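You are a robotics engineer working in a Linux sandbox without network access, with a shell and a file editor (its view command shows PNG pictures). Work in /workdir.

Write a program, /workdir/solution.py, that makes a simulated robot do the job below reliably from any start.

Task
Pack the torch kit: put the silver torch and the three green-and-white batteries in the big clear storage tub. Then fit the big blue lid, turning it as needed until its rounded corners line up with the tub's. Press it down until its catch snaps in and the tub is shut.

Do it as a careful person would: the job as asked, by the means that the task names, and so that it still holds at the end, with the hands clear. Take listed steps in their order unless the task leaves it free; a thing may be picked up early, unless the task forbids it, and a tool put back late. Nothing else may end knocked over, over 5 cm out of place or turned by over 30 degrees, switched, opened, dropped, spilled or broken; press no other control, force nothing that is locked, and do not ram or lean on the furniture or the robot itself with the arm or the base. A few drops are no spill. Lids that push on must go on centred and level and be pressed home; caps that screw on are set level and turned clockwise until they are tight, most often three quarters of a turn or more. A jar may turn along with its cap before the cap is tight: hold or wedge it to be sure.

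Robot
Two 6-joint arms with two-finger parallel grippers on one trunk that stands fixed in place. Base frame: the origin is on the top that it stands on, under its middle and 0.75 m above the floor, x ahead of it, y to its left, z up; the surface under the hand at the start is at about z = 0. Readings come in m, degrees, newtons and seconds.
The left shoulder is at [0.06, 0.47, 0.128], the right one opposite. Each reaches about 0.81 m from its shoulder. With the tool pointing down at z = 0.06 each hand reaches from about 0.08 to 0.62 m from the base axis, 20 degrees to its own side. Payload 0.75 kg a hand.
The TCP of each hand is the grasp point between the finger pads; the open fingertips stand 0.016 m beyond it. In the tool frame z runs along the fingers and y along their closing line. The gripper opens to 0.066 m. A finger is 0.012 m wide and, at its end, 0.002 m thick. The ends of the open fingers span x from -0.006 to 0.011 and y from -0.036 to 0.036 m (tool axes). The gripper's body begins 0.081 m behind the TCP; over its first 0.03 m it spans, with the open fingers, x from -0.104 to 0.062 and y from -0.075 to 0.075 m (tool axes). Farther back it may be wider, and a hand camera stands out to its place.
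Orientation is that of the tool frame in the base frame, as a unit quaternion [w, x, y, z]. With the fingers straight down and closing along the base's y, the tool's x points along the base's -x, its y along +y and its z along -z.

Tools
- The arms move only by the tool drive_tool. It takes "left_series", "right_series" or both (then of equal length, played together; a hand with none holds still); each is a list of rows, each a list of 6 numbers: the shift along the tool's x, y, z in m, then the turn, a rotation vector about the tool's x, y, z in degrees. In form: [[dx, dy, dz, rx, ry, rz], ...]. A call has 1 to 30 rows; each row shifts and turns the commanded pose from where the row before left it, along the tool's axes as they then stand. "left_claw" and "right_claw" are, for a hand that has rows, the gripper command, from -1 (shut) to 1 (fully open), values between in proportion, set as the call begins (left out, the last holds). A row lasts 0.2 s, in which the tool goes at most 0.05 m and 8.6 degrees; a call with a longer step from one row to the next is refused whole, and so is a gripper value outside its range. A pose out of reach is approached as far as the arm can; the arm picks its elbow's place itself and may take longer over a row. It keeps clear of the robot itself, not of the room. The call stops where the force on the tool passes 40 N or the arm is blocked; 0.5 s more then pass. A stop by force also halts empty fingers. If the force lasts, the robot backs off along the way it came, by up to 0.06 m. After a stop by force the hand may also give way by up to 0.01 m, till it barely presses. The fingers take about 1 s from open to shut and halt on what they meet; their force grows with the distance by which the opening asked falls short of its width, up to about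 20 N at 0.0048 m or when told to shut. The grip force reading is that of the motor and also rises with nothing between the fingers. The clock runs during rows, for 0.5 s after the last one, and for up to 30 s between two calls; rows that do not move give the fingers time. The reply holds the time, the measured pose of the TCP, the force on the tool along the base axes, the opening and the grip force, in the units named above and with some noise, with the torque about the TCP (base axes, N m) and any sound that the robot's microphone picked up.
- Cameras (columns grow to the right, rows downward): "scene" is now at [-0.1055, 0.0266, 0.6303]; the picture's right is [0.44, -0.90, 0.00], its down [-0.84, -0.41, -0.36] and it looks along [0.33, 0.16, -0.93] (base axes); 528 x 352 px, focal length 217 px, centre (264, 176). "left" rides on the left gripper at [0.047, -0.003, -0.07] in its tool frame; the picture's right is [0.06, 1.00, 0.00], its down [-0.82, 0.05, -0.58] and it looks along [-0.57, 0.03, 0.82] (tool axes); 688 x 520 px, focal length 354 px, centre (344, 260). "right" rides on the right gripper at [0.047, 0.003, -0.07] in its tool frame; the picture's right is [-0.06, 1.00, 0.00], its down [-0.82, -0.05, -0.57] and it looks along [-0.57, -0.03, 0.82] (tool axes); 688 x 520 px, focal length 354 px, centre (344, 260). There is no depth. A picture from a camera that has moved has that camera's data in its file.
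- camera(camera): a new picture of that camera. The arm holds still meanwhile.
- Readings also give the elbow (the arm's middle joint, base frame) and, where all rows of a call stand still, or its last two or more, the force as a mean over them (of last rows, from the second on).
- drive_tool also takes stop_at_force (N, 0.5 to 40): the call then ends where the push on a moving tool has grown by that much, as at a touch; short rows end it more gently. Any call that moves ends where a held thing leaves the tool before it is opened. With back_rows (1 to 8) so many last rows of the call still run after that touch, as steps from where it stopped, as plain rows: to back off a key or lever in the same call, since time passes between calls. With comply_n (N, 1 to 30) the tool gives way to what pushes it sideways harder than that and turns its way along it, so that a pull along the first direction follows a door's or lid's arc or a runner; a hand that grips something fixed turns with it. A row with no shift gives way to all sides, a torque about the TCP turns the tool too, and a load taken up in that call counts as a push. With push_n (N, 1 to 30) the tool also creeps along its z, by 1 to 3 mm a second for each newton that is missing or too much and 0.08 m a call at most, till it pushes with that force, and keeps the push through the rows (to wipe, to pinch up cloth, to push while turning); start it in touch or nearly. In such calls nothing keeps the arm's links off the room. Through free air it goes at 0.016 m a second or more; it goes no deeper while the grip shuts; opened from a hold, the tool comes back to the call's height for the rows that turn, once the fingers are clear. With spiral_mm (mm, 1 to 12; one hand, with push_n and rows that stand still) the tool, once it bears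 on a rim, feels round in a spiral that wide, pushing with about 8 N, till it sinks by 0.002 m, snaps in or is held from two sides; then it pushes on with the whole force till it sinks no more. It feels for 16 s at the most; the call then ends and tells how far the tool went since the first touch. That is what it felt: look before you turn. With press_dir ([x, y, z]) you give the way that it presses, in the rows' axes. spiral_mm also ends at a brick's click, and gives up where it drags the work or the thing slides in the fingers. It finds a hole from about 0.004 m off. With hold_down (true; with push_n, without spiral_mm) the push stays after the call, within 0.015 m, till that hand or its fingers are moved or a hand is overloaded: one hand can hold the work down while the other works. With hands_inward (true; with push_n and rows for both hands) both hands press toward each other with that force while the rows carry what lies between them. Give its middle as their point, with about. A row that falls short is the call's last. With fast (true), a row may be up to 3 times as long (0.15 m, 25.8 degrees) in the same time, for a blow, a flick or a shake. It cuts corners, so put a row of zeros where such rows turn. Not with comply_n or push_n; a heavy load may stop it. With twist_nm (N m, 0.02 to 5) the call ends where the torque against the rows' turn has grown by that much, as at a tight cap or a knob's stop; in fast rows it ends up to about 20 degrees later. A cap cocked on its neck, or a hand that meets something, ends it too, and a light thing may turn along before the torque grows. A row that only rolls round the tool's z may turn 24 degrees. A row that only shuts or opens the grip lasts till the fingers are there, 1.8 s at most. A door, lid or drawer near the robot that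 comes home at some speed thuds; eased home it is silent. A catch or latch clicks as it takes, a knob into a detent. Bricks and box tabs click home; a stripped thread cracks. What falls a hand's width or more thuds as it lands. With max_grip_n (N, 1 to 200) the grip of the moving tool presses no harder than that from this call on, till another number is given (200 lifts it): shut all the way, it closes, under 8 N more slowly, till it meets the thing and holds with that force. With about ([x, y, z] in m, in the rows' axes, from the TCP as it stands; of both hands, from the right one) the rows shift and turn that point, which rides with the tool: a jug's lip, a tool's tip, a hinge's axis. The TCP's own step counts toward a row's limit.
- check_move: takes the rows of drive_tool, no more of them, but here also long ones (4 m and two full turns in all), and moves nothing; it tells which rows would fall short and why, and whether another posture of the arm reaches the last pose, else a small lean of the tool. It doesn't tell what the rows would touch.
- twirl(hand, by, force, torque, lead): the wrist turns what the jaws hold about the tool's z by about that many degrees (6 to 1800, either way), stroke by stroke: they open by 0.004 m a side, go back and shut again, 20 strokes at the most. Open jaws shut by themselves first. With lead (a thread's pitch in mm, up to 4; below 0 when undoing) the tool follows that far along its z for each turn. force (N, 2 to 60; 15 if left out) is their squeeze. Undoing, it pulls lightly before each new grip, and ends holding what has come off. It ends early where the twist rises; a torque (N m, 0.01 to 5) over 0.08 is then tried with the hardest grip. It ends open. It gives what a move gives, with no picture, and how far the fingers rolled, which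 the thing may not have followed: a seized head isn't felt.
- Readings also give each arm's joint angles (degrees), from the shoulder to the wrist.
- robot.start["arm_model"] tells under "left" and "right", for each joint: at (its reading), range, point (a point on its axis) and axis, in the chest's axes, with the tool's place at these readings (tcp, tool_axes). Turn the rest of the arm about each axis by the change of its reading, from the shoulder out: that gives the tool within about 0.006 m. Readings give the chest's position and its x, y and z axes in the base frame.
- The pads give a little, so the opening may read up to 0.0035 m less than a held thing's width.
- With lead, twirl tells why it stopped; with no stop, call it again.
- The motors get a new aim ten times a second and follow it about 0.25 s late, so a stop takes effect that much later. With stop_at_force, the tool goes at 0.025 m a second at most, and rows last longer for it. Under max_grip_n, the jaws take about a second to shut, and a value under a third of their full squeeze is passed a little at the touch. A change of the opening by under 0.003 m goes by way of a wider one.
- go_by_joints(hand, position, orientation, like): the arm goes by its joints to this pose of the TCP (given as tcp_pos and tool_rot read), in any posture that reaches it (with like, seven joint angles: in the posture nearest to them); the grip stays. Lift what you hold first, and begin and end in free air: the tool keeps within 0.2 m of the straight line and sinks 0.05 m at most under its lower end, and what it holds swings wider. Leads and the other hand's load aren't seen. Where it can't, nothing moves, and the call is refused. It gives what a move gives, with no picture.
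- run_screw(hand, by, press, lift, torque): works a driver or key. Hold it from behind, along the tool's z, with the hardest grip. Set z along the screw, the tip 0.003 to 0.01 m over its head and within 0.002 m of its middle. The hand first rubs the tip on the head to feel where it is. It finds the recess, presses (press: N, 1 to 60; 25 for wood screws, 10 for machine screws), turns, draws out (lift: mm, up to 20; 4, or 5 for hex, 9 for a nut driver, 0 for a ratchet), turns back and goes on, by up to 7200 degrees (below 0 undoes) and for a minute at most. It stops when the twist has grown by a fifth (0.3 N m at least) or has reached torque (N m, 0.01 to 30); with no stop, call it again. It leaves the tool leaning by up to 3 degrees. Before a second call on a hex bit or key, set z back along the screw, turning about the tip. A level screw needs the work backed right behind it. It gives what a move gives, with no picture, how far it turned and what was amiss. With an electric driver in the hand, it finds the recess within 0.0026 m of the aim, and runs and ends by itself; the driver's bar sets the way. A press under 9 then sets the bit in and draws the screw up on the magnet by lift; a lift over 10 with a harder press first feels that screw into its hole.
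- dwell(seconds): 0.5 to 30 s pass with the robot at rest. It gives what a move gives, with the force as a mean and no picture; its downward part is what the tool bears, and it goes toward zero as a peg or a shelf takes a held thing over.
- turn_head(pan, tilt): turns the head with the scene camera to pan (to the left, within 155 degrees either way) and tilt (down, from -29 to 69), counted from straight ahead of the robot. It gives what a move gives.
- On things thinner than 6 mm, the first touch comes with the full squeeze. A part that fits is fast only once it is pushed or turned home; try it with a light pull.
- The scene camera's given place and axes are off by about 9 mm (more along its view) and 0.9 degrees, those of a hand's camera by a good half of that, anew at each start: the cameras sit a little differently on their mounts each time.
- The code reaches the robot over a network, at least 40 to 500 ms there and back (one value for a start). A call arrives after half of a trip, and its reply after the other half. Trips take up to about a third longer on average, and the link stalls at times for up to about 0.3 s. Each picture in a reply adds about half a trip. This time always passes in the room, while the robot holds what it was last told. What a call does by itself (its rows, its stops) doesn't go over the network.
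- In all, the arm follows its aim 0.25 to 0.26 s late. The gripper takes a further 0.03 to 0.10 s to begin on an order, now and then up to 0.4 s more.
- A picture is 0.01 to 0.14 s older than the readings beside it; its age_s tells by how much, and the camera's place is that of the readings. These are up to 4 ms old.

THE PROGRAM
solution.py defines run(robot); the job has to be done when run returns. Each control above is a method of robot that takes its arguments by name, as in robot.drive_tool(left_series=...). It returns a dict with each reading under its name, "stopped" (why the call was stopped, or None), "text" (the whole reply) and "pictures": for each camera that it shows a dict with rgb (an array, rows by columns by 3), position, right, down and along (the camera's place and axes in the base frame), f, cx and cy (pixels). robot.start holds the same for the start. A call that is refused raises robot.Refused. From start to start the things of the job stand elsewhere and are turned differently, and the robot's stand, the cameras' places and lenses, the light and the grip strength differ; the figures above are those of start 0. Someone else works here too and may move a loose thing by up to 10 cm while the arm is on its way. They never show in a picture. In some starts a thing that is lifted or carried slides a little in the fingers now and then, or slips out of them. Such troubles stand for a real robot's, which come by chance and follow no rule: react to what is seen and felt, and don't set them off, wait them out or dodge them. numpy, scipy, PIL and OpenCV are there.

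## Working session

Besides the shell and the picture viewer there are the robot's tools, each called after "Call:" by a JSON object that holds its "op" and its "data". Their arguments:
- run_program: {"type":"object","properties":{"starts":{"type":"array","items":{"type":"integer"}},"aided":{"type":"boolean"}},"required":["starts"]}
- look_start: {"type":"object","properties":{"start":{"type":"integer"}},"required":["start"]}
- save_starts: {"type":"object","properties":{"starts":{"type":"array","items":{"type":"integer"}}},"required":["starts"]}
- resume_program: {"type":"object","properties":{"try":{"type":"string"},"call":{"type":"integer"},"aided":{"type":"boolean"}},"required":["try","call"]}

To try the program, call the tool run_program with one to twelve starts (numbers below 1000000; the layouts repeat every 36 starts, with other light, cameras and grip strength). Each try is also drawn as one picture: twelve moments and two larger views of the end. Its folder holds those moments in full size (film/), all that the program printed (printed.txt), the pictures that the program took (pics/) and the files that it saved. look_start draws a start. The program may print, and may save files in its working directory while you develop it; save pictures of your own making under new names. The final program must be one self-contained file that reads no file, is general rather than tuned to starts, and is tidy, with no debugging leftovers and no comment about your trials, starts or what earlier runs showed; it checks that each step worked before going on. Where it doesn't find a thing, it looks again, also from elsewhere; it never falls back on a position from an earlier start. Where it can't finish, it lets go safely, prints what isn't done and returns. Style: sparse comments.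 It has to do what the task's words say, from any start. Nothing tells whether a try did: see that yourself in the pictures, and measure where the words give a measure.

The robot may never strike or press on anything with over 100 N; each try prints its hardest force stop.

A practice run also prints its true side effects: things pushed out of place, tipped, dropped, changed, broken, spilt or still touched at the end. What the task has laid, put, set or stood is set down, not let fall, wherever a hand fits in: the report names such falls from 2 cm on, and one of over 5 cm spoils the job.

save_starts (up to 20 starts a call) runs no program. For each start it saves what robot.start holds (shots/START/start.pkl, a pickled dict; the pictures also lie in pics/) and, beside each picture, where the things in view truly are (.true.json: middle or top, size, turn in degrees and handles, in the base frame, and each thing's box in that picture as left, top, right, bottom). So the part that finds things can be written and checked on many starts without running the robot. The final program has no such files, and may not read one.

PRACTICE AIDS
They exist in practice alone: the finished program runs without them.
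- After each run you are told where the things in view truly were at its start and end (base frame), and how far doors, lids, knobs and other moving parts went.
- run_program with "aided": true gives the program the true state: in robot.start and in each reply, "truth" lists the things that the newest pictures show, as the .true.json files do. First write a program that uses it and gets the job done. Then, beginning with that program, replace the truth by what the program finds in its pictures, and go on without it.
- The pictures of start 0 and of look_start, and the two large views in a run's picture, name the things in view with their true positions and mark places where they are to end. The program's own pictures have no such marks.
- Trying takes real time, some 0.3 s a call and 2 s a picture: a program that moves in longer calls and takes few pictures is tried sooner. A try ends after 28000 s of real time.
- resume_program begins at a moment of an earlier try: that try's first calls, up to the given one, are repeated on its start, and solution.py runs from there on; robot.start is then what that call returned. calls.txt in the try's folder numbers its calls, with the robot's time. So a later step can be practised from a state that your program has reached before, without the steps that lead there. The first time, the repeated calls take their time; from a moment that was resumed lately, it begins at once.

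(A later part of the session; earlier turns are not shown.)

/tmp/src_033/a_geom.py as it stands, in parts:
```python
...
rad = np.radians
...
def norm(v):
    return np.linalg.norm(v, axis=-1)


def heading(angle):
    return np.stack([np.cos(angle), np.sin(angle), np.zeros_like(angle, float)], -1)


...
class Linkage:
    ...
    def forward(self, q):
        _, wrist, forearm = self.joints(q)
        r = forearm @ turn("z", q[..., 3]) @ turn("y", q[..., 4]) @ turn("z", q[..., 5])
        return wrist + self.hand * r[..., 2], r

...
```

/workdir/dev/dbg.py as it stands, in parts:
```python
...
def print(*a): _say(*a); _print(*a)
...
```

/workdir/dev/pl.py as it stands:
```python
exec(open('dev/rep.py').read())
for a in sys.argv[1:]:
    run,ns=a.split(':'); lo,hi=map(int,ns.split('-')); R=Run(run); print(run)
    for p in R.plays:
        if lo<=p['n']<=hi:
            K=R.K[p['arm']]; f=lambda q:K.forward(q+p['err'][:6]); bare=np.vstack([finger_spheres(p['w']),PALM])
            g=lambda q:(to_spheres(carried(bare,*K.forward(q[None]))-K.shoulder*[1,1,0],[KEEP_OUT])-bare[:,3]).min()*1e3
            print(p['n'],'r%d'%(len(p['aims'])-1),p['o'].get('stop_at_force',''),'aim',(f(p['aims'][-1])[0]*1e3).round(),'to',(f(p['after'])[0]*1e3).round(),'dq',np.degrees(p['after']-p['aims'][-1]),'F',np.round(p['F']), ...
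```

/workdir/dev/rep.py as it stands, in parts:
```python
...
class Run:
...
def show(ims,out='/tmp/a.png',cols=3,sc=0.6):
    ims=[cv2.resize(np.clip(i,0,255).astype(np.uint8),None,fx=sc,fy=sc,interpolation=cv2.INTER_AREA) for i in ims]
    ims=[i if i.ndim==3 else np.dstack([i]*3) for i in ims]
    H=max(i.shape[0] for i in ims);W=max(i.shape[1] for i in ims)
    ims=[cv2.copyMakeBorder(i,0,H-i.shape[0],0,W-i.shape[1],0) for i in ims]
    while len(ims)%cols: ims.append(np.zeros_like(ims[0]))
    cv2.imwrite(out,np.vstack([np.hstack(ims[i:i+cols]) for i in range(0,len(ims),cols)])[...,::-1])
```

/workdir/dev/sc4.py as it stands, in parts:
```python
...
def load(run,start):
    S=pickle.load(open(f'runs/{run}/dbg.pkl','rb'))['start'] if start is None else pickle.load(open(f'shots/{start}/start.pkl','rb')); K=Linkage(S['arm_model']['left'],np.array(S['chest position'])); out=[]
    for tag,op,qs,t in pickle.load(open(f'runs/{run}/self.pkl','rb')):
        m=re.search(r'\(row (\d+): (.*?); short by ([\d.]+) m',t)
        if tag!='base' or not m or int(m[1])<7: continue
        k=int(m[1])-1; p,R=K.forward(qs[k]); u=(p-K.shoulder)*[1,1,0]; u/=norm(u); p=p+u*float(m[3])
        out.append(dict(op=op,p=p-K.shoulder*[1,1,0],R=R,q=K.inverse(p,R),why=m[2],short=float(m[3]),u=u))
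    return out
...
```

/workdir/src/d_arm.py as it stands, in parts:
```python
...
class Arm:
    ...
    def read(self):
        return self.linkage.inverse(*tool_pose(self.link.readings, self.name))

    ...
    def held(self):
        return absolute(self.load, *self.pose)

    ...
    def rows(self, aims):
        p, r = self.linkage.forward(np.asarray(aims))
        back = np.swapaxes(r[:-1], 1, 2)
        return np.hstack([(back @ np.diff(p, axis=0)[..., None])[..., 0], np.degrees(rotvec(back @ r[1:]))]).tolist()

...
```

```bash
cd /workdir; cat runs/034_start35/log.txt | head -60; cat dev/hang.py; cat /tmp/v.py; python dev/hang.py 034_start35; python dev/pl.py 034_start35:68-90
```

```text
[  10 #4] find tub at [202.  19.   0.] err [-1.4 -0.6  0. ] yaw -0.2 sc 205.00
[ 139 #46]  tub moved 0.4 tub at [206.  20.  -0.] err [ 2.9 -0.4 -0. ] yaw -0.5 sc 205.00
[ 143 #50] find lid at [ 206. -273.   -0.] err [ 3.  -3.3 -0. ] yaw -0.2 sc 112.00
[ 146 #53] bearings tub at [206.  20.  -0.] err [ 2.9 -0.4 -0. ] yaw -0.5 sc 205.00 wall 0.385 [(20, array([261., 405.])), (4, array([283., 569.])), (18, array([256., 403.])), (4, array([275., 566.]))] resid [0.5 0.8 0.8 0.9 0.4 0.7 0.6 0.6 0.7 0.4 0.9 0.5 0.6 0.6 0.6] [(array([-0.1,  0. ,  0.2,  0.3, -1.4,  1. ]), array([ 3.6, -6. ,  2.3])), (array([-0.6, -0.2, -0.4, -0.3,  2. , -0.9]), array([ 0.4, -4.3, -7.4]))]
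[ 146 #54] kit ['battery at [126. 225.   7.] err [ 0.7 -0.1  0. ] yaw -0.8 sc 0.71', 'battery at [ 83. 385.   7.] err [2.  1.3 0. ] yaw -0.5 sc 0.66', 'torch at [286. 218.  18.] err [ 7. -1.  0.] yaw 0.1 sc 0.65', 'battery at [157. 424.   7.] err [2.9 2.7 0. ] yaw 0.5 sc 0.46']
[ 155 #57]  see l torch at [284. 216.  18.] err [ 5. -3.  0.] yaw -3.7 sc 0.75 el 51
[ 155 #57]  grip left elbow 105 c0.3 lean 15 roll 7 w 0.0294 0.054 place left elbow 64 c0.5 lean 15 roll 6 [189.5   9.6  23.3]
[ 164 #60]  agreement 0.68
[ 184 #71]  took w 0.0280 from-plan [ 1.5 -0.5  0.8] torch at [296. 226.  69.] err [ 5.5 -1.1  0.7] yaw -4.3 sc 0.75
[ 192 #76]  tub moved 140.7 tub at [150. -95.   0.] err [ 0.9 -1.6  0. ] yaw -1.1 sc 317.00
[ 198 #80]  tub moved 114.6 tub at [ 102. -193.    0.] err [ 1.7 -2.   0. ] yaw -1.5 sc 294.00
[ 220 #89]  laid pos-plan [-0.8 -5.1 16.4] lean 15 F [0.7, -0.2, 3.6]
[ 228 #94]  see l torch at [139.  39.  18.] err [  2.6 -10.8   0. ] yaw -2.3 sc 0.63 el 68
[ 228 #94] Setback: no way to move the torch
[ 228 #94] recover
[ 245 #98]  see l torch at [139.  47.  18.] err [ 2.6 -2.8  0. ] yaw -2.1 sc 0.78 el 69
[ 245 #98] Setback: no way to move the torch
[ 245 #98] recover
[ 260 #102]  see l torch at [139.  49.  18.] err [ 2.6 -0.8  0. ] yaw -2.1 sc 0.78 el 70
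[ 260 #102] Setback: no way to move the torch
[ 260 #102] recover
[ 276 #106]  see l torch at [139.  49.  18.] err [ 2.6 -0.8  0. ] yaw -2.0 sc 0.78 el 68
[ 276 #106] Setback: no way to move the torch
[ 276 #106] recover
[ 295 #110]  see l battery at [ 84. 384.   7.] err [3.2 0.  0. ] yaw -1.1 sc 0.75 el 56
[ 300 #113]  drag? ('left elbow 116 c5.0 lean 44 roll 16', 0.032)
[ 300 #113]  shove None
[ 308 #116]  see l battery at [ 84. 385.   7.] err [2.8 1.2 0. ] yaw -0.1 sc 0.75 el 57
[ 313 #118]  drag? ('left elbow 117 c5.3 lean 42 roll 8', 0.032)
[ 315 #121]  see l battery at [ 85. 385.   7.] err [3.5 1.2 0. ] yaw -0.7 sc 0.73 el 61
[ 344 #136]  dragged
[ 349 #139]  see l battery at [159. 421.   7.] err [5.1 0.1 0. ] yaw -1.4 sc 0.68 el 55
[ 353 #141]  drag? ('left elbow 122 c5.8 lean 29 roll 8', 0.036)
[ 369 #143]  shove ('left elbow 138 c0.4 lean 21 roll 0', 'left elbow 123 c2.3 lean 24 roll 12', array([206., 447.,  19.]), array([ -0., -65.,   0.]))
[ 374 #146]  see l battery at [129. 226.   7.] err [3.9 0.7 0. ] yaw -1.6 sc 0.77 el 85
[ 380 #149]  see l battery at [158. 421.   7.] err [ 4.4 -0.4  0. ] yaw 0.9 sc 0.66 el 65
[ 400 #151]  shove ('left elbow 137 c0.4 lean 21 roll 0', 'left elbow 123 c2.9 lean 31 roll 24', array([203., 446.,  21.]), array([  2., -65.,   0.]))
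[ 406 #154]  see l battery at [128. 226.   7.] err [3.4 1.1 0. ] yaw -1.2 sc 0.75 el 45
[ 424 #163]  took w 0.0126 from-plan [-0.6 -1.3  1.5] battery at [132. 245.  60.] err [ 4.  -0.2  1.6] yaw 0.2 sc 0.77
[ 443 #171]  laid pos-plan [-0.2 -0.9 -0.9] lean 31 F [-1.5, 3.1, 3.2]
[ 482 #186]  see l battery at [ 90. 353.   7.] err [ 3.7 -1.6  0. ] yaw 1.4 sc 0.73 el 63
[ 486 #188]  drag? ('left elbow 119 c0.8 lean 35 roll 0', 0.032)
[ 486 #193]  grip left elbow 121 c0.9 lean 27 roll 0 w 0.014 0.032 place left elbow 88 c3.6 lean 28 roll 0 [207.6 -16.3  17. ]
[ 501 #196]  see l battery at [ 89. 355.   7.] err [ 3.3 -0.3  0. ] yaw 0.5 sc 0.82 el 76
[ 523 #207]  took w 0.0129 from-plan [-1.4  1.2 -1.3] battery at [ 97. 331.  56.] err [3.5 1.8 0.4] yaw -0.7 sc 0.73
[ 548 #216]  laid pos-plan [ 1.1 -5.4  2.8] lean 29 F [-6.5, 13.8, 6.6]
[ 565 #222]  see l battery at [150. 385.   7.] err [3.9 0.5 0. ] yaw -1.2 sc 0.75 el 57
[ 571 #224]  drag? ('left elbow 116 c1.8 lean 35 roll 0', 0.032)
[ 571 #229]  grip left elbow 124 c2.1 lean 21 roll 0 w 0.014 0.032 place left elbow 59 c3.4 lean 21 roll 2 [257.  -51.8  17.4]
[ 582 #232]  see l battery at [150. 386.   7.] err [3.8 1.1 0. ] yaw -0.1 sc 0.78 el 81
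[ 601 #243]  took w 0.0129 from-plan [-0.7 -0.8 -1.4] battery at [167. 376.  58.] err [2.5 2.3 7.8] yaw 0.7 sc 0.75
[ 625 #253]  laid pos-plan [-0.2 -0.9  1.9] lean 21 F [-2.9, 3.4, 2.2]
[ 638 #258]  see l battery at [127. 227.   7.] err [4.  1.3 0. ] yaw -3.3 sc 0.77 el 65
[ 638 #258]  grip left elbow 115 c0.2 lean 7 roll 0 w 0.014 0.032 place left elbow 56 c3.7 lean 7 roll 3 [249.6 -10.4  17.1]
[ 652 #261]  see l battery at [126. 226.   7.] err [ 3.3 -0.1  0. ] yaw -2.0 sc 0.77 el 77
[ 672 #272]  took w 0.0128 from-plan [ 0.4 -0.5  0.1] battery at [124. 218.  58.] err [ 3.6  0.2 -0.2] yaw -0.3 sc 0.77
[ 694 #281]  laid pos-plan [-1.5 -0.5  0.7] lean 7 F [-2.5, 6.0, 14.3]
[ 721 #289]  see r battery at [245. -72.   7.] err [ 2.6 -2.2  0. ] yaw -4.2 sc 0.65 el 55
[ 721 #289]  grip right elbow 68 c0.2 lean 7 roll 0 w 0.014 0.032 place right elbow 102 c0.6 lean 13 roll 11 [  51.5 -171.7   22. ]
[ 732 #292]  see r battery at [244. -72.   7.] err [ 2.5 -1.5  0. ] yaw -1.9 sc 0.75 el 63
import sys,re
exec(open('dev/rep.py').read())
for run in sys.argv[1:]:
    try: R=Run(run)
    except Exception as e: continue
    out=[]
    for n,P in R.P.items():
        for h in ('left','right'):
            pl=[p for p in R.plays if p['n']<n and p['arm']==h]
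            if not pl or not 0.02<pl[-1]['w']<0.031 or P['cam']!=h: continue
            p,r=R.K[h].forward(pl[-1]['after']+pl[-1]['err'][:6])
            for t in P['truth'] or []:
                if t['name']=='torch' and norm(np.array(t['centre'])-p)<0.07:
                    d=np.array(t['centre'])-p; ax=heading(rad(t['yaw']))
                    out.append('#%d %s along %.0f dz %.0f tilt %s w %.1f lean %d'%(n,h[0],d@ax*1e3,d[2]*1e3,t['tilt'],pl[-1]['w']*1e3,np.degrees(np.arccos(-r[2,2]))))
    print(run,out)
import sys
exec(open('dev/rep.py').read())
R=Run(sys.argv[1]); 0
show([R.P[int(n)]['data']['rgb'] for n in sys.argv[2:]],cols=min(3,len(sys.argv)-2),sc=0.6)
for n in sys.argv[2:]: print(n,[(t['name'],t['centre'],t['yaw'],t['tilt']) for t in R.P[int(n)]['truth'] or [] if t['name'] in('torch','clear storage tub','blue tub lid')])
034_start35 ['#82 l along 51 dz -38 tilt 41 w 28.2 lean 14']
034_start35
68 r2 26 aim [273. 210.  19.] to [271. 211.  20.] dq [-0.2 -0.2  0.   0.1  0.4 -0.1] F [-13.   8.   4.] w36.6 ko 141/141 
69 r2  aim [271. 211.  20.] to [272. 210.  20.] dq [ 0.   0.2 -0.3  0.1  0.4 -0.1] F [-7.  5.  1.] w35.9 ko 141/142 
70 r5  aim [271. 211.  20.] to [272. 211.  20.] dq [ 0.1  0.2 -0.3  0.   0.5  0.1] F [-9.  7. -0.] w28.0 ko 141/142 
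71 r8  aim [286. 220.  85.] to [283. 221.  70.] dq [-0.1  2.4  0.4 -0.2 -0.3  0.2] F [ -2.  -1. -12.] w28.0 ko 164/159 
72 r13  aim [280. 224. 241.] to [283. 222. 228.] dq [ 0.2  1.9  0.6 -0.3 -0.4  0.4] F [  1.   0. -11.] w29.0 ko 245/240 
73 r16  aim [197.  26. 231.] to [202.  28. 226.] dq [ 0.5  1.  -0.7  0.4  1.   0.5] F [-2.  7. -4.] w28.5 ko 344/344 
77 r8  aim [138. -51. 234.] to [140. -51. 226.] dq [ 0.2  0.7  0.2  0.2  0.3 -0.3] F [ -4.  20. -11.] w28.5 ko 380/378 
81 r25  aim [135.  13.  91.] to [138.  10.  92.] dq [ 0.2  0.6 -1.1  0.1  0.6  0.6] F [ 1. -2.  6.] w28.2 ko 295/299 
85 r8 20 aim [132.   6.  57.] to [133.   5.  55.] dq [ 0.2  0.4 -0.3 -0.2  0.1  0.1] F [ 2. -4.  6.] w28.2 ko 291/292 
86 r7 20 aim [130.   0.  28.] to [131.  -4.  37.] dq [ 0.2 -0.7 -0.6 -0.3  0.3  0. ] F [ 2.  6. 16.] w28.2 ko 292/295 
87 r11 13 aim [134.   1.  19.] to [132.  -7.  35.] dq [-0.2 -1.4 -0.8 -0.8  0.  -0.1] F [-2.  5. -3.] w27.8 ko 291/297 row 11 (left hand):
88 r6 26 aim [131.  -7.  34.] to [132.  -5.  36.] dq [ 0.1 -0.4  0.4 -0.1 -0.   0.4] F [-4. 15.  0.] w27.8 ko 299/298 
89 r2  aim [132.  -5.  36.] to [132.  -5.  36.] dq [0. 0. 0. 0. 0. 0.] F [ 1. -0.  4.] w27.8 ko 298/298 
90 r4  aim [132.  -5.  36.] to [131.  -5.  36.] dq [-0.   0.  -0.1  0.1  0.2 -0.1] F [-0.  4. -2.] w40.1 ko 298/298 
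```

```bash
cd /workdir; cat runs/034_start5/log.txt | cut -c1-260 | head -120
```

```text
[   8 #4] find tub at [238.  66.   0.] err [-2.3  4.3  0. ] yaw -1.3 sc 192.00
[ 145 #45]  tub moved 0.9 tub at [236.  61.   0.] err [-3.7 -0.8  0. ] yaw -0.6 sc 200.00
[ 150 #49] find lid at [ 237. -230.   -0.] err [-2.8 -1.7 -0. ] yaw 0.2 sc 116.00
[ 152 #52] bearings tub at [236.  61.   0.] err [-3.7 -0.8  0. ] yaw -0.6 sc 200.00 wall 0.377 [(15, array([291., 446.])), (4, array([270., 565.])), (14, array([289., 442.]))] resid [0.1 0.5 1.  0.3 1.3 0.4 0.6 0.1 1.  1.3 0.4 0.8 0.4 1.  0.4] [(array([ 0.2, -
[ 152 #53] kit ['torch at [256. 292.  18.] err [6. 8. 0.] yaw -2.3 sc 0.74', 'battery at [142. 337.   7.] err [-2.9  0.2  0. ] yaw -0.4 sc 0.70', 'battery at [ 93. 374.   7.] err [-3.2  0.5  0. ] yaw -3.9 sc 0.63', 'battery at [159. 451.   7.] err [-0.9  1.7  
[ 161 #56]  see l torch at [252. 282.  18.] err [ 2. -2.  0.] yaw -2.2 sc 0.79 el 59
[ 161 #56]  grip left elbow 118 c0.2 lean 7 roll 0 w 0.0294 0.054 place left elbow 60 c0.5 lean 7 roll 1 [251.8  49.6  21. ]
[ 168 #59]  agreement 0.71
[ 189 #71]  took w 0.0262 from-plan [-3.3  1.9  2.3] torch at [252. 290.  70.] err [-1.1  0.   2. ] yaw -0.9 sc 0.79
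[ 216 #82]  laid pos-plan [ 0.7 -2.2  2.3] lean 7 F [-3.5, 5.4, 3.2]
[ 231 #87]  see l battery at [159. 451.   7.] err [-1.   1.6  0. ] yaw -3.2 sc 0.67 el 53
[ 235 #89]  drag? ('left elbow 124 c6.5 lean 31 roll 24', 0.036)
[ 235 #89]  shove None
[ 249 #92]  see l battery at [160. 449.   7.] err [-0.2  0.1  0. ] yaw -1.5 sc 0.62 el 57
[ 254 #94]  drag? ('left elbow 123 c6.3 lean 31 roll 24', 0.036)
[ 259 #97]  see l battery at [159. 449.   7.] err [-1.4 -0.5  0. ] yaw -0.8 sc 0.61 el 45
[ 283 #108]  dragged
[ 287 #111]  see l battery at [ 94. 374.   7.] err [-1.8  0.2  0. ] yaw -0.2 sc 0.71 el 51
[ 293 #113]  drag? ('left elbow 117 c2.7 lean 42 roll 0', 0.032)
[ 293 #118]  grip left elbow 119 c2.9 lean 35 roll 8 w 0.014 0.032 place left elbow 59 c2.0 lean 22 roll 7 [269.1  96.   34.2]
[ 305 #121]  see l battery at [ 95. 376.   7.] err [-1.4  1.6  0. ] yaw 0.7 sc 0.76 el 66
[ 328 #133]  took w 0.0126 from-plan [-0.1  3.4 -1. ] battery at [ 91. 347.  57.] err [-0.3  5.2  5.4] yaw -4.1 sc 0.71
[ 351 #142]  laid pos-plan [-1.2  1.9 -9.3] lean 22 F [-2.3, 6.4, 8.5]
[ 363 #147]  see l battery at [159. 450.   7.] err [-1.  1.  0.] yaw -3.2 sc 0.67 el 58
[ 367 #149]  drag? ('left elbow 124 c6.7 lean 31 roll 24', 0.036)
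[ 367 #149]  shove None
[ 379 #152]  see l battery at [159. 449.   7.] err [-0.6  0.4  0. ] yaw -2.5 sc 0.60 el 51
[ 384 #154]  drag? ('left elbow 123 c6.5 lean 31 roll 24', 0.036)
[ 389 #157]  see l battery at [158. 449.   7.] err [-1.6 -0.2  0. ] yaw -1.4 sc 0.60 el 44
[ 413 #168]  dragged
[ 417 #171]  see l battery at [151. 454.   7.] err [-3.1  0.9  0. ] yaw 0.6 sc 0.54 el 42
[ 417 #171]  drag? None
[ 417 #171]  shove None
[ 428 #174]  see l battery at [144. 336.   7.] err [-1.2 -0.7  0. ] yaw 4.3 sc 0.80 el 55
[ 433 #176]  grip left elbow 129 c0.2 lean 9 roll 6 w 0.014 0.032 place left elbow 126 c0.1 lean 7 roll 0 [228.2 292.7  17.9]
[ 440 #179]  see l battery at [143. 337.   7.] err [-2.2  0.4  0. ] yaw 2.6 sc 0.79 el 78
[ 461 #190]  took w 0.0127 from-plan [-0.6  0.4 -0. ] battery at [148. 335.  58.] err [-2.1  0.9  0.3] yaw 0.8 sc 0.80
[ 484 #200]  laid pos-plan [ 2.3 -2.1  0.4] lean 8 F [2.6, -3.2, 5.7]
[ 493 #205]  see l battery at [153. 453.   7.] err [-0.7 -0.2  0. ] yaw -1.6 sc 0.55 el 58
[ 493 #205]  drag? None
[ 493 #205]  shove None
[ 493 #205] Setback: no way to move the battery
[ 493 #205] recover
[ 508 #211]  see l battery at [153. 453.   7.] err [-0.6 -0.3  0. ] yaw -0.1 sc 0.54 el 59
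[ 508 #211]  drag? None
[ 508 #211]  shove None
[ 508 #211] Setback: no way to move the battery
[ 508 #211] recover
[ 525 #217]  see l battery at [153. 452.   7.] err [-1.2 -0.8  0. ] yaw -0.1 sc 0.55 el 57
[ 525 #217]  drag? None
[ 525 #217]  shove None
[ 525 #217] Setback: no way to move the battery
[ 525 #217] recover
[ 540 #223]  see l battery at [153. 453.   7.] err [-0.6 -0.3 -0. ] yaw -0.3 sc 0.58 el 69
[ 540 #223]  drag? None
[ 540 #223]  shove None
[ 540 #223] Setback: no way to move the battery
[ 540 #223] recover
[ 553 #227]  see l battery at [154. 452.   7.] err [-0.1 -0.8  0. ] yaw 1.4 sc 0.58 el 69
[ 553 #227]  drag? None
[ 553 #227]  shove None
[ 563 #230]  see l battery at [230. 291.   7.] err [-2.2  0.   0. ] yaw -2.3 sc 0.73 el 66
[ 563 #230]  grip left elbow 121 c0.1 lean 0 roll 0 w 0.014 0.032 place left elbow 125 c0.1 lean 0 roll 0 [215.9 300.1  16. ]
[ 572 #233]  see l battery at [229. 291.   7.] err [-2.5 -0.2  0. ] yaw 0.1 sc 0.75 el 72
[ 595 #245]  took w 0.0126 from-plan [-2.3  0.7  1. ] battery at [226. 295.  58.] err [-4.4  0.6  0.8] yaw -0.3 sc 0.73
[ 612 #253]  laid pos-plan [-1.7  0.7  1.1] lean 0 F [-0.2, -0.1, -0.7]
[ 621 #258]  see l battery at [152. 453.   7.] err [-1.8  0.4  0. ] yaw -0.9 sc 0.52 el 51
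[ 621 #258]  drag? None
[ 621 #258]  shove None
[ 621 #258] Setback: no way to move the battery
[ 621 #258] recover
[ 639 #264]  see l battery at [153. 453.   7.] err [-1.  -0.2  0. ] yaw -0.1 sc 0.55 el 53
[ 639 #264]  drag? None
[ 639 #264]  shove None
[ 639 #264] Setback: no way to move the battery
[ 639 #264] recover
[ 659 #270]  see l battery at [154. 453.   7.] err [-0.1 -0.3 -0. ] yaw 1.2 sc 0.60 el 66
[ 659 #270]  drag? None
[ 659 #270]  shove None
[ 659 #270] Setback: no way to move the battery
[ 659 #270] recover
[ 676 #275]  see l battery at [153. 452.   7.] err [-1.  -0.8  0. ] yaw -0.2 sc 0.56 el 61
[ 676 #275]  drag? None
[ 676 #275]  shove None
[ 676 #275] Setback: no way to move the battery
[ 676 #275] recover
[ 695 #281]  see l battery at [217. 304.   7.] err [-0.9  0.8  0. ] yaw 1.2 sc 0.73 el 64
[ 695 #281]  grip left elbow 123 c0.1 lean 7 roll 0 w 0.014 0.032 place left elbow 60 c0.5 lean 9 roll 6 [194.3  28.9  21.6]
[ 701 #284]  see l battery at [216. 303.   7.] err [-2.3 -0.3  0. ] yaw 1.5 sc 0.73 el 65
[ 723 #296]  took w 0.0128 from-plan [-0.6  0.5  1.4] battery at [220. 307.  59.] err [-2.  -1.5  1.1] yaw -0.8 sc 0.73
[ 745 #306]  laid pos-plan [-0.7 -2.1  1.6] lean 9 F [-1.7, 4.4, 2.4]
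[ 759 #311]  see l battery at [153. 453.   7.] err [-1.3  0.4  0. ] yaw -0.7 sc 0.56 el 69
[ 759 #311]  drag? None
[ 759 #311]  shove None
[ 759 #311] Setback: no way to move the battery
[ 759 #311] recover
[ 767 #315]  see l battery at [153. 454.   7.] err [-1.3  1.1  0. ] yaw -1.6 sc 0.57 el 62
[ 767 #315]  drag? None
[ 767 #315]  shove None
[ 767 #315] Setback: no way to move the battery
[ 767 #315] recover
[ 775 #319]  see l battery at [153. 454.   7.] err [-1.5  0.9  0. ] yaw -1.6 sc 0.57 el 63
[ 775 #319]  drag? None
[ 775 #319]  shove None
[ 775 #319] Setback: no way to move the battery
[ 775 #319] too many setbacks
[ 775 #319] end rss 399 MB cpu 199 s
```

```bash
cd /workdir; python /tmp/v.py 034_start35 60 74 76 78 80 82; python dev/hang.py $(ls runs | grep -E '^0(27|28|29|3)') 2>&1 | cut -c1-250
```

```text
60 [('torch', [0.279, 0.219, 0.022], 23.0, 0), ('clear storage tub', [0.203, 0.02, 0.054], -90.0, 0), ('blue tub lid', [0.203, -0.27, 0.007], -90.0, 0)]
74 [('torch', [0.214, 0.03, 0.152], 30.0, 76), ('clear storage tub', [0.149, -0.093, 0.054], -99.0, 0), ('blue tub lid', [0.197, -0.324, 0.007], -83.0, 0)]
76 [('torch', [0.214, 0.03, 0.152], 30.0, 76), ('clear storage tub', [0.149, -0.093, 0.054], -99.0, 0), ('blue tub lid', [0.197, -0.324, 0.007], -83.0, 0)]
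78 [('torch', [0.157, -0.059, 0.153], -3.0, 72), ('clear storage tub', [0.1, -0.191, 0.054], -95.0, 0), ('blue tub lid', [0.187, -0.413, 0.007], -72.0, 0)]
80 [('torch', [0.157, -0.059, 0.153], -3.0, 72), ('clear storage tub', [0.1, -0.191, 0.054], -95.0, 0), ('blue tub lid', [0.187, -0.414, 0.007], -72.0, 0)]
82 [('torch', [0.135, 0.061, 0.054], 90.0, 41), ('clear storage tub', [0.1, -0.191, 0.054], -95.0, 0), ('blue tub lid', [0.187, -0.414, 0.007], -72.0, 0)]
027_start0 []
027_start1 ['#319 l along 4 dz 2 tilt 10 w 26.2 lean 8']
027_start11 ['#170 l along -23 dz 0 tilt 24 w 26.7 lean 2', '#220 l along -22 dz 1 tilt 14 w 27.1 lean 0', '#291 l along 4 dz 4 tilt 1 w 25.8 lean 0']
027_start13 ['#143 l along -13 dz -3 tilt 20 w 29.3 lean 4', '#177 l along -11 dz -2 tilt 21 w 28.7 lean 11', '#215 l along -13 dz -12 tilt 62 w 28.4 lean 11']
027_start33 ['#217 r along -8 dz 1 tilt 16 w 27.7 lean 20', '#220 r along -8 dz 1 tilt 9 w 27.7 lean 21']
027_start35 []
027_start4 ['#174 l along 18 dz 4 tilt 8 w 26.2 lean 10', '#177 l along 19 dz 3 tilt 6 w 26.1 lean 8']
027_start5 []
028_start0 ['#72 l along 10 dz 2 tilt 2 w 26.1 lean 7']
028_start1 ['#89 l along -1 dz -2 tilt 18 w 28.0 lean 7']
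028_start11 ['#75 l along 6 dz -1 tilt 16 w 27.8 lean 7']
028_start13 []
028_start25 ['#76 l along 1 dz 2 tilt 4 w 26.4 lean 6']
028_start35 ['#75 l along 17 dz 0 tilt 10 w 27.2 lean 7']
028_start4 ['#76 l along 19 dz 4 tilt 3 w 25.8 lean 0']
028_start5 ['#75 l along 15 dz 3 tilt 3 w 26.5 lean 7']
029_start14 ['#83 l along 9 dz -4 tilt 6 w 28.7 lean 19']
029_start17 ['#74 l along 8 dz -19 tilt 22 w 27.7 lean 14', '#112 l along 12 dz -1 tilt 18 w 28.0 lean 1']
029_start19 ['#75 l along 17 dz -4 tilt 44 w 28.0 lean 23']
029_start22 ['#75 l along 16 dz -1 tilt 21 w 27.0 lean 20']
029_start3 ['#81 r along 3 dz -3 tilt 17 w 28.1 lean 14']
029_start30 ['#75 l along 10 dz 0 tilt 4 w 26.6 lean 8']
029_start34 ['#108 r along 16 dz -30 tilt 75 w 28.6 lean 13', '#112 r along 18 dz -31 tilt 77 w 28.6 lean 14']
029_start48 ['#80 l along 11 dz 3 tilt 5 w 26.3 lean 1']
029_start8 ['#73 l along 18 dz 6 tilt 1 w 26.7 lean 7']
030_start22 []
031_start22 []
032_start0 []
033_start0 ['#74 l along 20 dz 3 tilt 9 w 26.5 lean 12', '#79 l along 16 dz 3 tilt 2 w 26.5 lean 6']
033_start1 ['#89 l along 2 dz 1 tilt 16 w 27.2 lean 4']
033_start10 ['#78 l along 10 dz -4 tilt 8 w 28.3 lean 22']
033_start15 ['#73 l along 22 dz -1 tilt 2 w 27.3 lean 14']
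033_start34 ['#96 r along 25 dz -6 tilt 18 w 28.2 lean 20']
033_start35 ['#78 l along 21 dz 1 tilt 12 w 27.2 lean 15']
033_start5 ['#77 l along 14 dz 3 tilt 3 w 26.0 lean 7']
033_start9 ['#75 l along 12 dz -1 tilt 7 w 27.7 lean 11']
034_start1 ['#76 l along 2 dz -1 tilt 22 w 28.5 lean 9']
034_start15 ['#71 l along 16 dz -2 tilt 4 w 28.1 lean 17']
034_start18 ['#75 l along 6 dz -4 tilt 39 w 29.6 lean 7']
034_start20 ['#84 l along 12 dz 3 tilt 14 w 26.0 lean 15']
034_start24 ['#74 l along 6 dz 3 tilt 4 w 26.1 lean 7']
034_start26 ['#76 l along 6 dz 4 tilt 4 w 25.9 lean 7']
034_start35 ['#82 l along 51 dz -38 tilt 41 w 28.2 lean 14']
034_start5 ['#74 l along 12 dz 3 tilt 3 w 26.2 lean 7']
```

View /tmp/a.png

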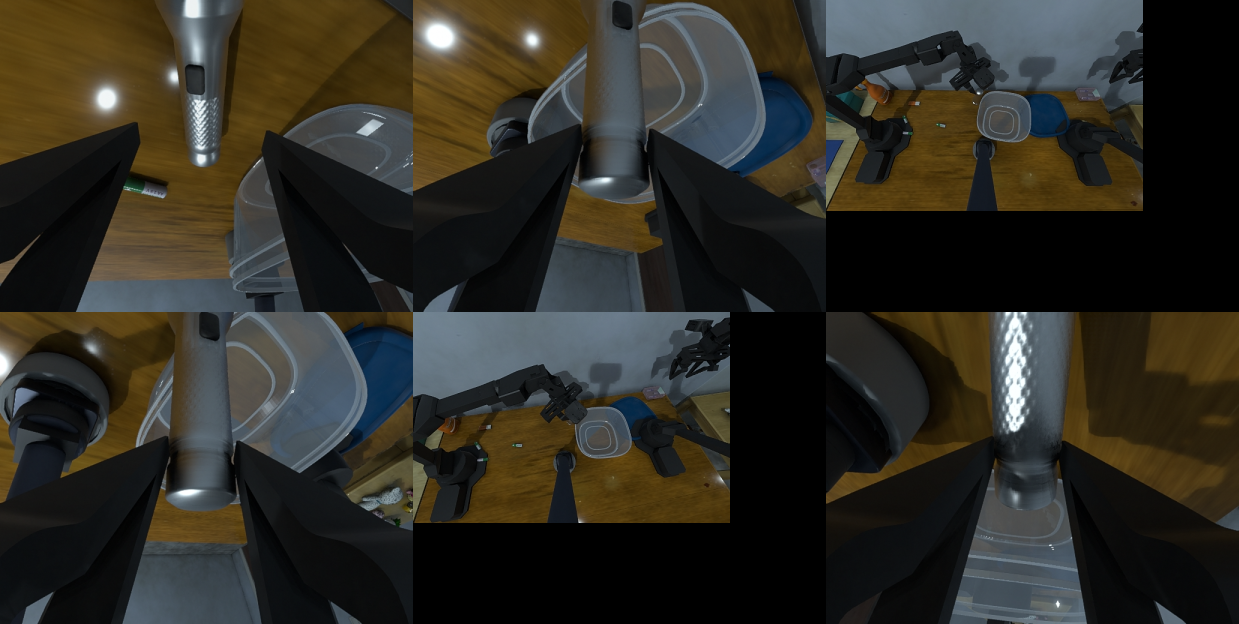

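```bash
cd /workdir; cat dev/rep.py; cat > dev/held.py <<'E'
import sys,os,pickle
exec(open('dev/rep.py').read())
out=[]
for run in sorted(os.listdir('runs')):
    if run[:3]<'027': continue
    try: R=Run(run)
    except Exception as e: continue
    for n,P in R.P.items():
        for h in ('left','right'):
            pl=[p for p in R.plays if p['n']<n and p['arm']==h]
            if not pl or not 0.02<pl[-1]['w']<0.031 or P['cam']!=h: continue
            p,r=R.K[h].forward(pl[-1]['after']+pl[-1]['err'][:6])
            for t in P['truth'] or []:
                if t['name']=='torch' and norm(np.array(t['centre'])-p)<0.11:
                    out.append(dict(run=run,n=n,h=h,p=p,r=r,t=t,data=P['data'],err=P['errors'][h],start={k:v for k,v in R.start.items()} if hasattr(R,'start') else None,w=pl[-1]['w']))
pickle.dump(out,open('/tmp/held.pkl','wb')); print(len(out))
show([cv2.putText(np.ascontiguousarray(o['data']['rgb']),'%s %d t%d'%(o['run'].replace('_start','/'),o['n'],o['t']['tilt']),(10,500),0,1.6,(255,255,0),3) for o in out],cols=8,sc=0.3)
E
python dev/held.py
```

```text
import pickle,sys,time,glob
exec(''.join(open(f).read() for f in sorted(glob.glob('src/[a-f]_*.py'))))
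np.set_printoptions(precision=1, suppress=True, linewidth=220)
NM={TORCH:'torch',BATTERY:'battery',TUB:'clear storage tub',LID:'blue tub lid'}
class Run:
    def __init__(s,run):
        D=pickle.load(open(glob.glob(f'runs/{run}/dbg.pkl')[0],'rb')); s.S=S=D['start']; s.plays=D['plays']
        s.K={h:Linkage(S['arm_model'][h],np.array(S['chest position'])) for h in ('left','right')}
        s.E={h:Eye(h,S,s.K.get(h)) for h in ('left','right','scene')}
        s.P={p['n']:p for p in D['pics']}
    def pic(s,n,errors=None):
        p=s.P[n]; e=s.E[p['cam']]; e.error=(errors or p['errors'])[p['cam']]; return Picture(e,p['data'])
    def true(s,n,kind):
        dz={TUB:.054,LID:.007,TORCH:.004,BATTERY:0}[kind]
        return [Thing(kind,np.array(t['centre'])-dz*UP,turn('z',rad(t['yaw']))) for t in s.P[n]['truth'] or [] if t['name']==NM[kind] and (kind is not BATTERY or t['centre'][1]>-.5)]
def show(ims,out='/tmp/a.png',cols=3,sc=0.6):
    ims=[cv2.resize(np.clip(i,0,255).astype(np.uint8),None,fx=sc,fy=sc,interpolation=cv2.INTER_AREA) for i in ims]
    ims=[i if i.ndim==3 else np.dstack([i]*3) for i in ims]
    H=max(i.shape[0] for i in ims);W=max(i.shape[1] for i in ims)
    ims=[cv2.copyMakeBorder(i,0,H-i.shape[0],0,W-i.shape[1],0) for i in ims]
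    while len(ims)%cols: ims.append(np.zeros_like(ims[0]))
    cv2.imwrite(out,np.vstack([np.hstack(ims[i:i+cols]) for i in range(0,len(ims),cols)])[...,::-1])
49
```

View /tmp/a.png

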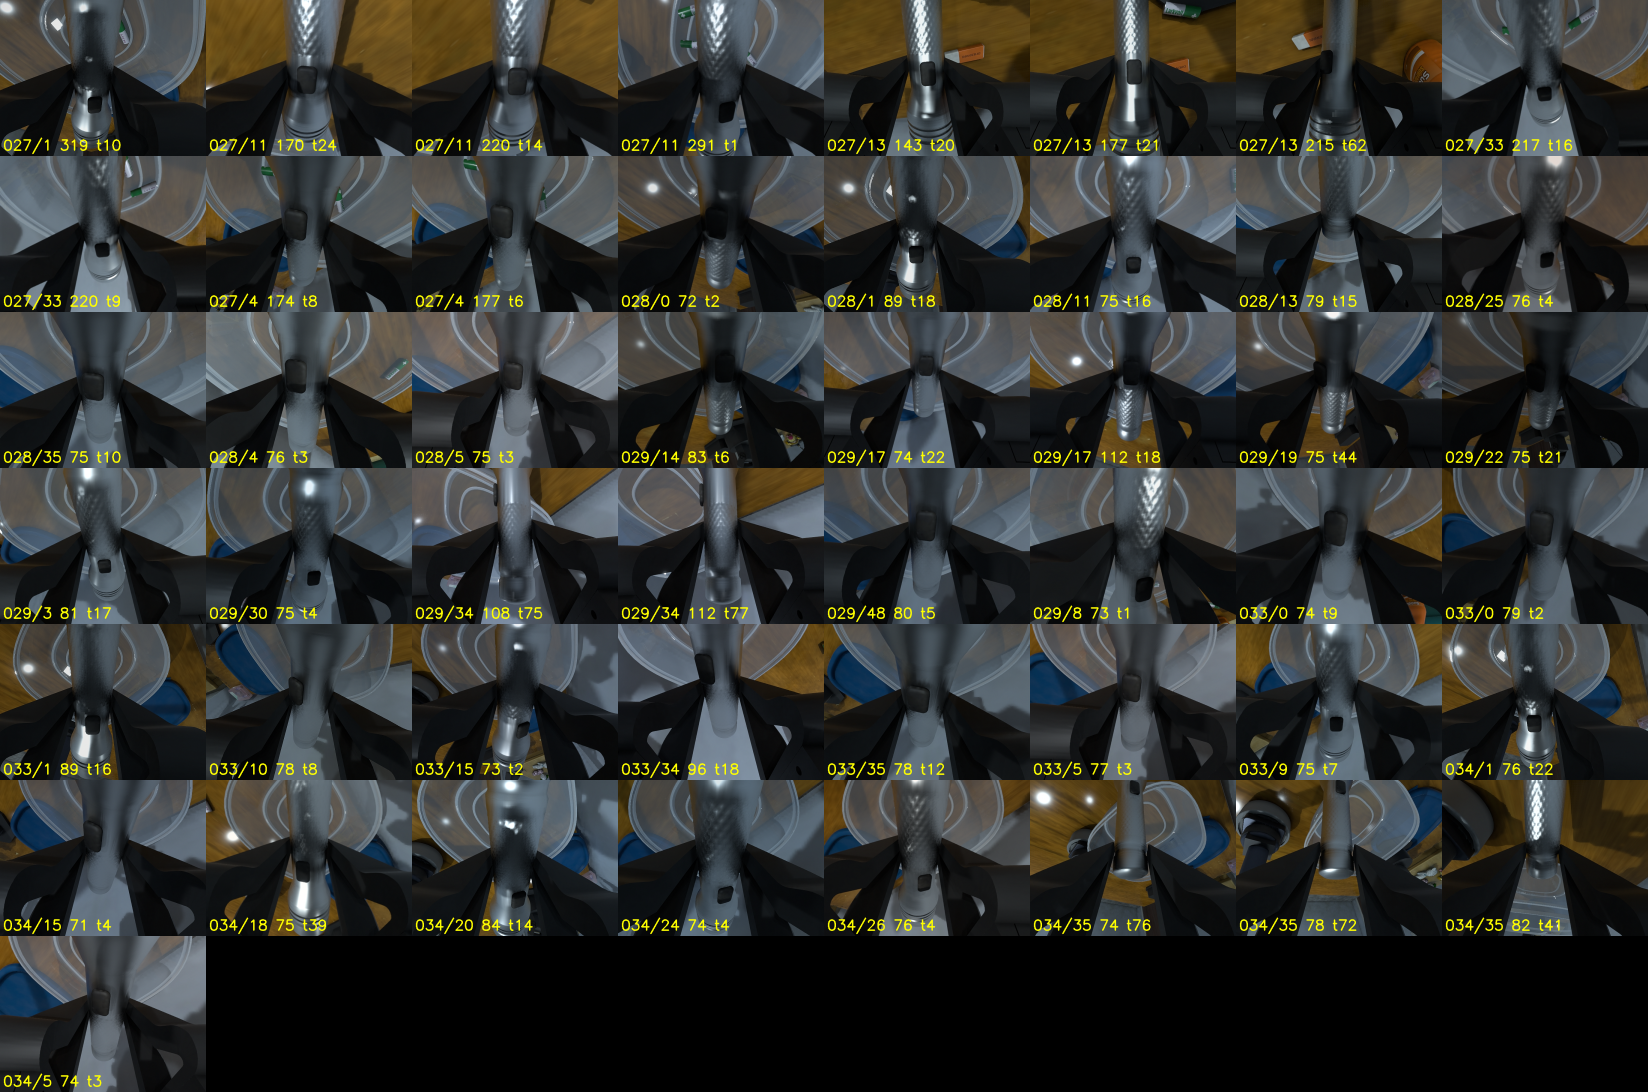

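```bash
cd /workdir; cat > dev/hang2.py <<'E'
import sys,os,pickle
exec(open('dev/rep.py').read())
H=pickle.load(open('/tmp/held.pkl','rb')); last=None; rows=[]
for o in H:
    if last!=o['run']: R=Run(o['run']); last=o['run']
    pl=[p for p in R.plays if p['n']<o['n'] and p['arm']==o['h']]
    k=max(i for i,p in enumerate(pl) if p['opening']==0.0); c=pl[k]
    p,r=R.K[o['h']].forward(c['after']+c['err'][:6])
    P=max([P for n,P in R.P.items() if n<c['n'] and any(t['name']=='torch' for t in P['truth'] or [])],key=lambda P:P['n'])
    t=[t for t in P['truth'] if t['name']=='torch'][0]
    ax=heading(rad(t['yaw'])); d=np.array(t['centre'])-p
    d2=np.array(o['t']['centre'])-o['p']
    rows.append((c['w'],'%s #%d w %s | z %.1f along %.0f side %.0f skew %.0f pitch %.0f roll %.0f head@cam %d | then tilt %d d(tool) %s'%(o['run'],o['n'],' '.join('%.1f'%(x['w']*1e3) for x in pl[k:k+4]),p[2]*1e3,d@ax*1e3,np.cross(ax,d)[2]*1e3,np.degrees(np.arcsin(r[:,1]@ax)),np.degrees(np.arcsin(r[2,0])),np.degrees(np.arcsin(r[2,1])),r[:,0]@ax>0,o['t']['tilt'],(d2@o['r']*1e3).round())))
for w,s in sorted(rows): print(s)
E
python dev/hang2.py; grep -m3 -n "gripper_force" runs/034_start35/calls.txt; sed -n 68,73p runs/034_start35/calls.txt | cut -c1-300; ls runs/034_start35
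```

```text
034_start26 #76 w 25.9 25.9 25.9 25.9 | z 18.1 along 10 side -5 skew -1 pitch -7 roll 0 head@cam 0 | then tilt 4 d(tool) [-7. -5. -4.]
034_start24 #74 w 26.0 26.0 26.0 26.0 | z 18.2 along 14 side -12 skew -2 pitch -7 roll -0 head@cam 0 | then tilt 4 d(tool) [-6. -6. -3.]
027_start11 #291 w 26.1 26.1 25.8 25.8 | z 16.2 along -2 side 2 skew -2 pitch -1 roll -0 head@cam 0 | then tilt 1 d(tool) [-4. -8. -4.]
027_start4 #174 w 26.2 26.2 26.2 26.2 | z 16.9 along 17 side -2 skew 1 pitch -7 roll -0 head@cam 1 | then tilt 8 d(tool) [17. -5. -6.]
027_start4 #177 w 26.2 26.2 26.2 26.2 | z 16.9 along 17 side -2 skew 1 pitch -7 roll -0 head@cam 1 | then tilt 6 d(tool) [18. -5. -5.]
034_start5 #74 w 26.2 26.2 26.2 26.2 | z 18.9 along 16 side -2 skew -1 pitch -7 roll -1 head@cam 1 | then tilt 3 d(tool) [11.  2. -5.]
028_start0 #72 w 26.3 26.3 26.3 26.1 | z 18.6 along 12 side 4 skew -0 pitch -7 roll 0 head@cam 1 | then tilt 2 d(tool) [10. -0. -3.]
029_start48 #80 w 26.4 26.3 26.3 26.3 | z 18.8 along 14 side -0 skew -2 pitch -0 roll 7 head@cam 1 | then tilt 5 d(tool) [11. -5. -3.]
028_start4 #76 w 26.5 26.5 26.5 25.8 | z 16.6 along 14 side -1 skew -0 pitch 0 roll -0 head@cam 1 | then tilt 3 d(tool) [19.  3. -4.]
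028_start5 #75 w 26.5 26.5 26.5 26.5 | z 18.7 along 18 side 4 skew -3 pitch -7 roll 0 head@cam 1 | then tilt 3 d(tool) [14.  2. -5.]
033_start0 #74 w 26.5 26.5 26.5 26.5 | z 17.6 along 15 side 2 skew 0 pitch -7 roll 0 head@cam 1 | then tilt 9 d(tool) [19.  0. -6.]
033_start0 #79 w 26.5 26.5 26.5 26.5 | z 17.6 along 15 side 2 skew 0 pitch -7 roll 0 head@cam 1 | then tilt 2 d(tool) [15. -4. -5.]
027_start1 #319 w 26.6 26.6 26.4 26.6 | z 20.0 along 7 side -2 skew 0 pitch -7 roll -7 head@cam 0 | then tilt 10 d(tool) [-4.  4. -1.]
033_start5 #77 w 26.6 26.6 26.6 26.0 | z 18.8 along 16 side -0 skew -3 pitch -7 roll -1 head@cam 1 | then tilt 3 d(tool) [14.  2. -5.]
029_start8 #73 w 26.7 26.7 26.7 26.7 | z 16.4 along 18 side 1 skew 3 pitch 7 roll 0 head@cam 0 | then tilt 1 d(tool) [-17.   0.  -8.]
034_start20 #84 w 26.7 26.0 26.0 26.0 | z 19.1 along 15 side -7 skew -0 pitch -0 roll -1 head@cam 0 | then tilt 14 d(tool) [-12.  -2.  -4.]
028_start25 #76 w 26.8 26.5 26.4 26.4 | z 18.8 along 5 side 1 skew 1 pitch -8 roll -0 head@cam 0 | then tilt 4 d(tool) [-1.  4. -2.]
027_start11 #170 w 27.0 27.0 26.7 | z 20.7 along -26 side 3 skew 2 pitch -1 roll 14 head@cam 0 | then tilt 24 d(tool) [23. -8. -2.]
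027_start11 #220 w 27.1 27.1 27.1 | z 20.5 along -25 side 2 skew 1 pitch -0 roll -14 head@cam 0 | then tilt 14 d(tool) [22. -6. -1.]
029_start22 #75 w 27.1 27.0 27.0 27.0 | z 21.6 along 14 side 3 skew 3 pitch -14 roll -7 head@cam 1 | then tilt 21 d(tool) [15.  1. -3.]
029_start34 #108 w 27.1 27.1 27.1 28.6 | z 18.9 along 20 side -1 skew 6 pitch -14 roll -7 head@cam 1 | then tilt 75 d(tool) [23. -9. 26.]
029_start34 #112 w 27.1 27.1 27.1 28.6 | z 18.9 along 20 side -1 skew 6 pitch -14 roll -7 head@cam 1 | then tilt 77 d(tool) [26. -8. 26.]
029_start30 #75 w 27.2 26.6 26.6 26.6 | z 21.4 along 7 side 2 skew 2 pitch -7 roll -8 head@cam 0 | then tilt 4 d(tool) [-10.  -6.   2.]
033_start1 #89 w 27.2 27.2 27.2 27.2 | z 21.5 along 4 side -2 skew 0 pitch -1 roll -14 head@cam 0 | then tilt 16 d(tool) [-2.  2. -1.]
033_start35 #78 w 27.2 27.2 27.2 27.2 | z 18.9 along 15 side -2 skew -3 pitch -14 roll 6 head@cam 1 | then tilt 12 d(tool) [20. -3. -6.]
028_start35 #75 w 27.3 27.3 27.3 27.2 | z 20.5 along 10 side 5 skew -4 pitch -7 roll 6 head@cam 1 | then tilt 10 d(tool) [17. -5. -2.]
033_start15 #73 w 27.3 27.3 27.3 27.3 | z 20.6 along 16 side 4 skew -4 pitch -7 roll 14 head@cam 0 | then tilt 2 d(tool) [-22.  -1.   3.]
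027_start33 #217 w 27.7 27.7 27.7 27.7 | z 21.6 along -9 side -2 skew -0 pitch -19 roll -15 head@cam 0 | then tilt 16 d(tool) [ 7.  2. -4.]
027_start33 #220 w 27.7 27.7 27.7 27.7 | z 21.6 along -9 side -2 skew -0 pitch -19 roll -15 head@cam 0 | then tilt 9 d(tool) [ 7.  3. -4.]
029_start17 #74 w 27.7 27.7 27.7 27.7 | z 22.8 along 14 side 7 skew -2 pitch -14 roll 7 head@cam 1 | then tilt 22 d(tool) [12.  1. 16.]
027_start13 #143 w 27.8 27.8 29.3 | z 22.6 along -14 side 4 skew 0 pitch 13 roll -14 head@cam 0 | then tilt 20 d(tool) [13. -1.  2.]
027_start13 #177 w 27.9 27.9 28.7 | z 22.0 along -11 side 6 skew 1 pitch 27 roll -14 head@cam 0 | then tilt 21 d(tool) [10. -0.  4.]
028_start1 #89 w 28.0 28.0 28.0 28.0 | z 23.1 along 2 side -1 skew 0 pitch -7 roll -14 head@cam 0 | then tilt 18 d(tool) [1. 3. 2.]
028_start13 #79 w 28.0 28.1 28.1 28.1 | z 25.8 along 65 side 2 skew -3 pitch -6 roll 22 head@cam 1 | then tilt 15 d(tool) [73. -2. -1.]
029_start17 #112 w 28.0 28.0 28.0 28.0 | z 23.0 along 10 side 2 skew 0 pitch 1 roll 14 head@cam 1 | then tilt 18 d(tool) [12.  2.  1.]
034_start35 #74 w 28.0 28.0 29.0 28.5 | z 20.1 along 10 side 5 skew -4 pitch -14 roll 7 head@cam 1 | then tilt 76 d(tool) [28. -3. 70.]
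034_start35 #78 w 28.0 28.0 29.0 28.5 | z 20.1 along 10 side 5 skew -4 pitch -14 roll 7 head@cam 1 | then tilt 72 d(tool) [28. -4. 70.]
034_start35 #82 w 28.0 28.0 29.0 28.5 | z 20.1 along 10 side 5 skew -4 pitch -14 roll 7 head@cam 1 | then tilt 41 d(tool) [59. -5. 25.]
028_start11 #75 w 28.1 27.8 27.8 27.8 | z 22.3 along 3 side -0 skew 3 pitch -7 roll -14 head@cam 0 | then tilt 16 d(tool) [-6. -6.  2.]
034_start15 #71 w 28.1 28.1 28.1 28.1 | z 22.8 along 16 side 5 skew 3 pitch -14 roll -14 head@cam 1 | then tilt 4 d(tool) [16. -5. -1.]
029_start3 #81 w 28.2 28.1 28.1 28.1 | z 25.6 along 6 side 11 skew 1 pitch -14 roll -14 head@cam 0 | then tilt 17 d(tool) [-2. -3.  3.]
033_start9 #75 w 28.2 27.7 27.7 27.7 | z 22.4 along 10 side 1 skew 3 pitch -7 roll -14 head@cam 0 | then tilt 7 d(tool) [-12.  -5.   4.]
029_start19 #75 w 28.3 28.1 28.1 28.0 | z 24.8 along 1 side -1 skew 3 pitch -6 roll -22 head@cam 1 | then tilt 44 d(tool) [17.  1.  2.]
033_start34 #96 w 28.3 28.2 28.2 28.2 | z 22.1 along 22 side 1 skew 3 pitch -20 roll -14 head@cam 1 | then tilt 18 d(tool) [26.  1. -3.]
027_start13 #215 w 28.4 28.4 28.4 | z 25.4 along -18 side 3 skew 4 pitch 6 roll -28 head@cam 0 | then tilt 62 d(tool) [15. -2.  9.]
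034_start1 #76 w 28.5 28.5 28.5 28.5 | z 23.0 along 3 side 3 skew 2 pitch -7 roll -15 head@cam 0 | then tilt 22 d(tool) [-1.  3.  2.]
029_start14 #83 w 28.7 28.6 28.6 28.7 | z 24.8 along 11 side 1 skew -3 pitch -7 roll 21 head@cam 1 | then tilt 6 d(tool) [ 9. -2.  3.]
033_start10 #78 w 28.9 28.3 28.3 28.3 | z 24.9 along 9 side -6 skew 2 pitch -13 roll -22 head@cam 1 | then tilt 8 d(tool) [11.  3.  1.]
034_start18 #75 w 29.9 29.8 29.8 29.7 | z 25.3 along -9 side 6 skew 2 pitch 6 roll -29 head@cam 0 | then tilt 39 d(tool) [-7. -7.  3.]
68 178.8 s drive_tool
69 179.9 s drive_tool
70 181.7 s drive_tool
71 184.0 s drive_tool
72 187.3 s drive_tool
73 191.2 s drive_tool
calls.txt
ckpt.pkl
dbg.pkl
film
film.png
log.txt
pics
printed.txt
solution.py
```

```bash
cd /workdir; cat > /tmp/t.py <<'E'
exec(open('dev/rep.py').read())
H=pickle.load(open('/tmp/held.pkl','rb'))
ims=[]
for o in H[:48]:
    rgb=cv2.GaussianBlur(o['data']['rgb'].astype(np.float32),(0,0),1.5)+1
    f=np.log(rgb[...,2]/rgb[...,0])
    im=cv2.applyColorMap(np.clip(128+f*250,0,255).astype(np.uint8),cv2.COLORMAP_TURBO)
    ims.append(cv2.putText(im,'%s %d t%d'%(o['run'].replace('_start','/'),o['n'],o['t']['tilt']),(10,500),0,1.6,(0,0,0),3))
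show(ims,cols=8,sc=0.3)
E
python /tmp/t.py
```

```text
(no output)
```

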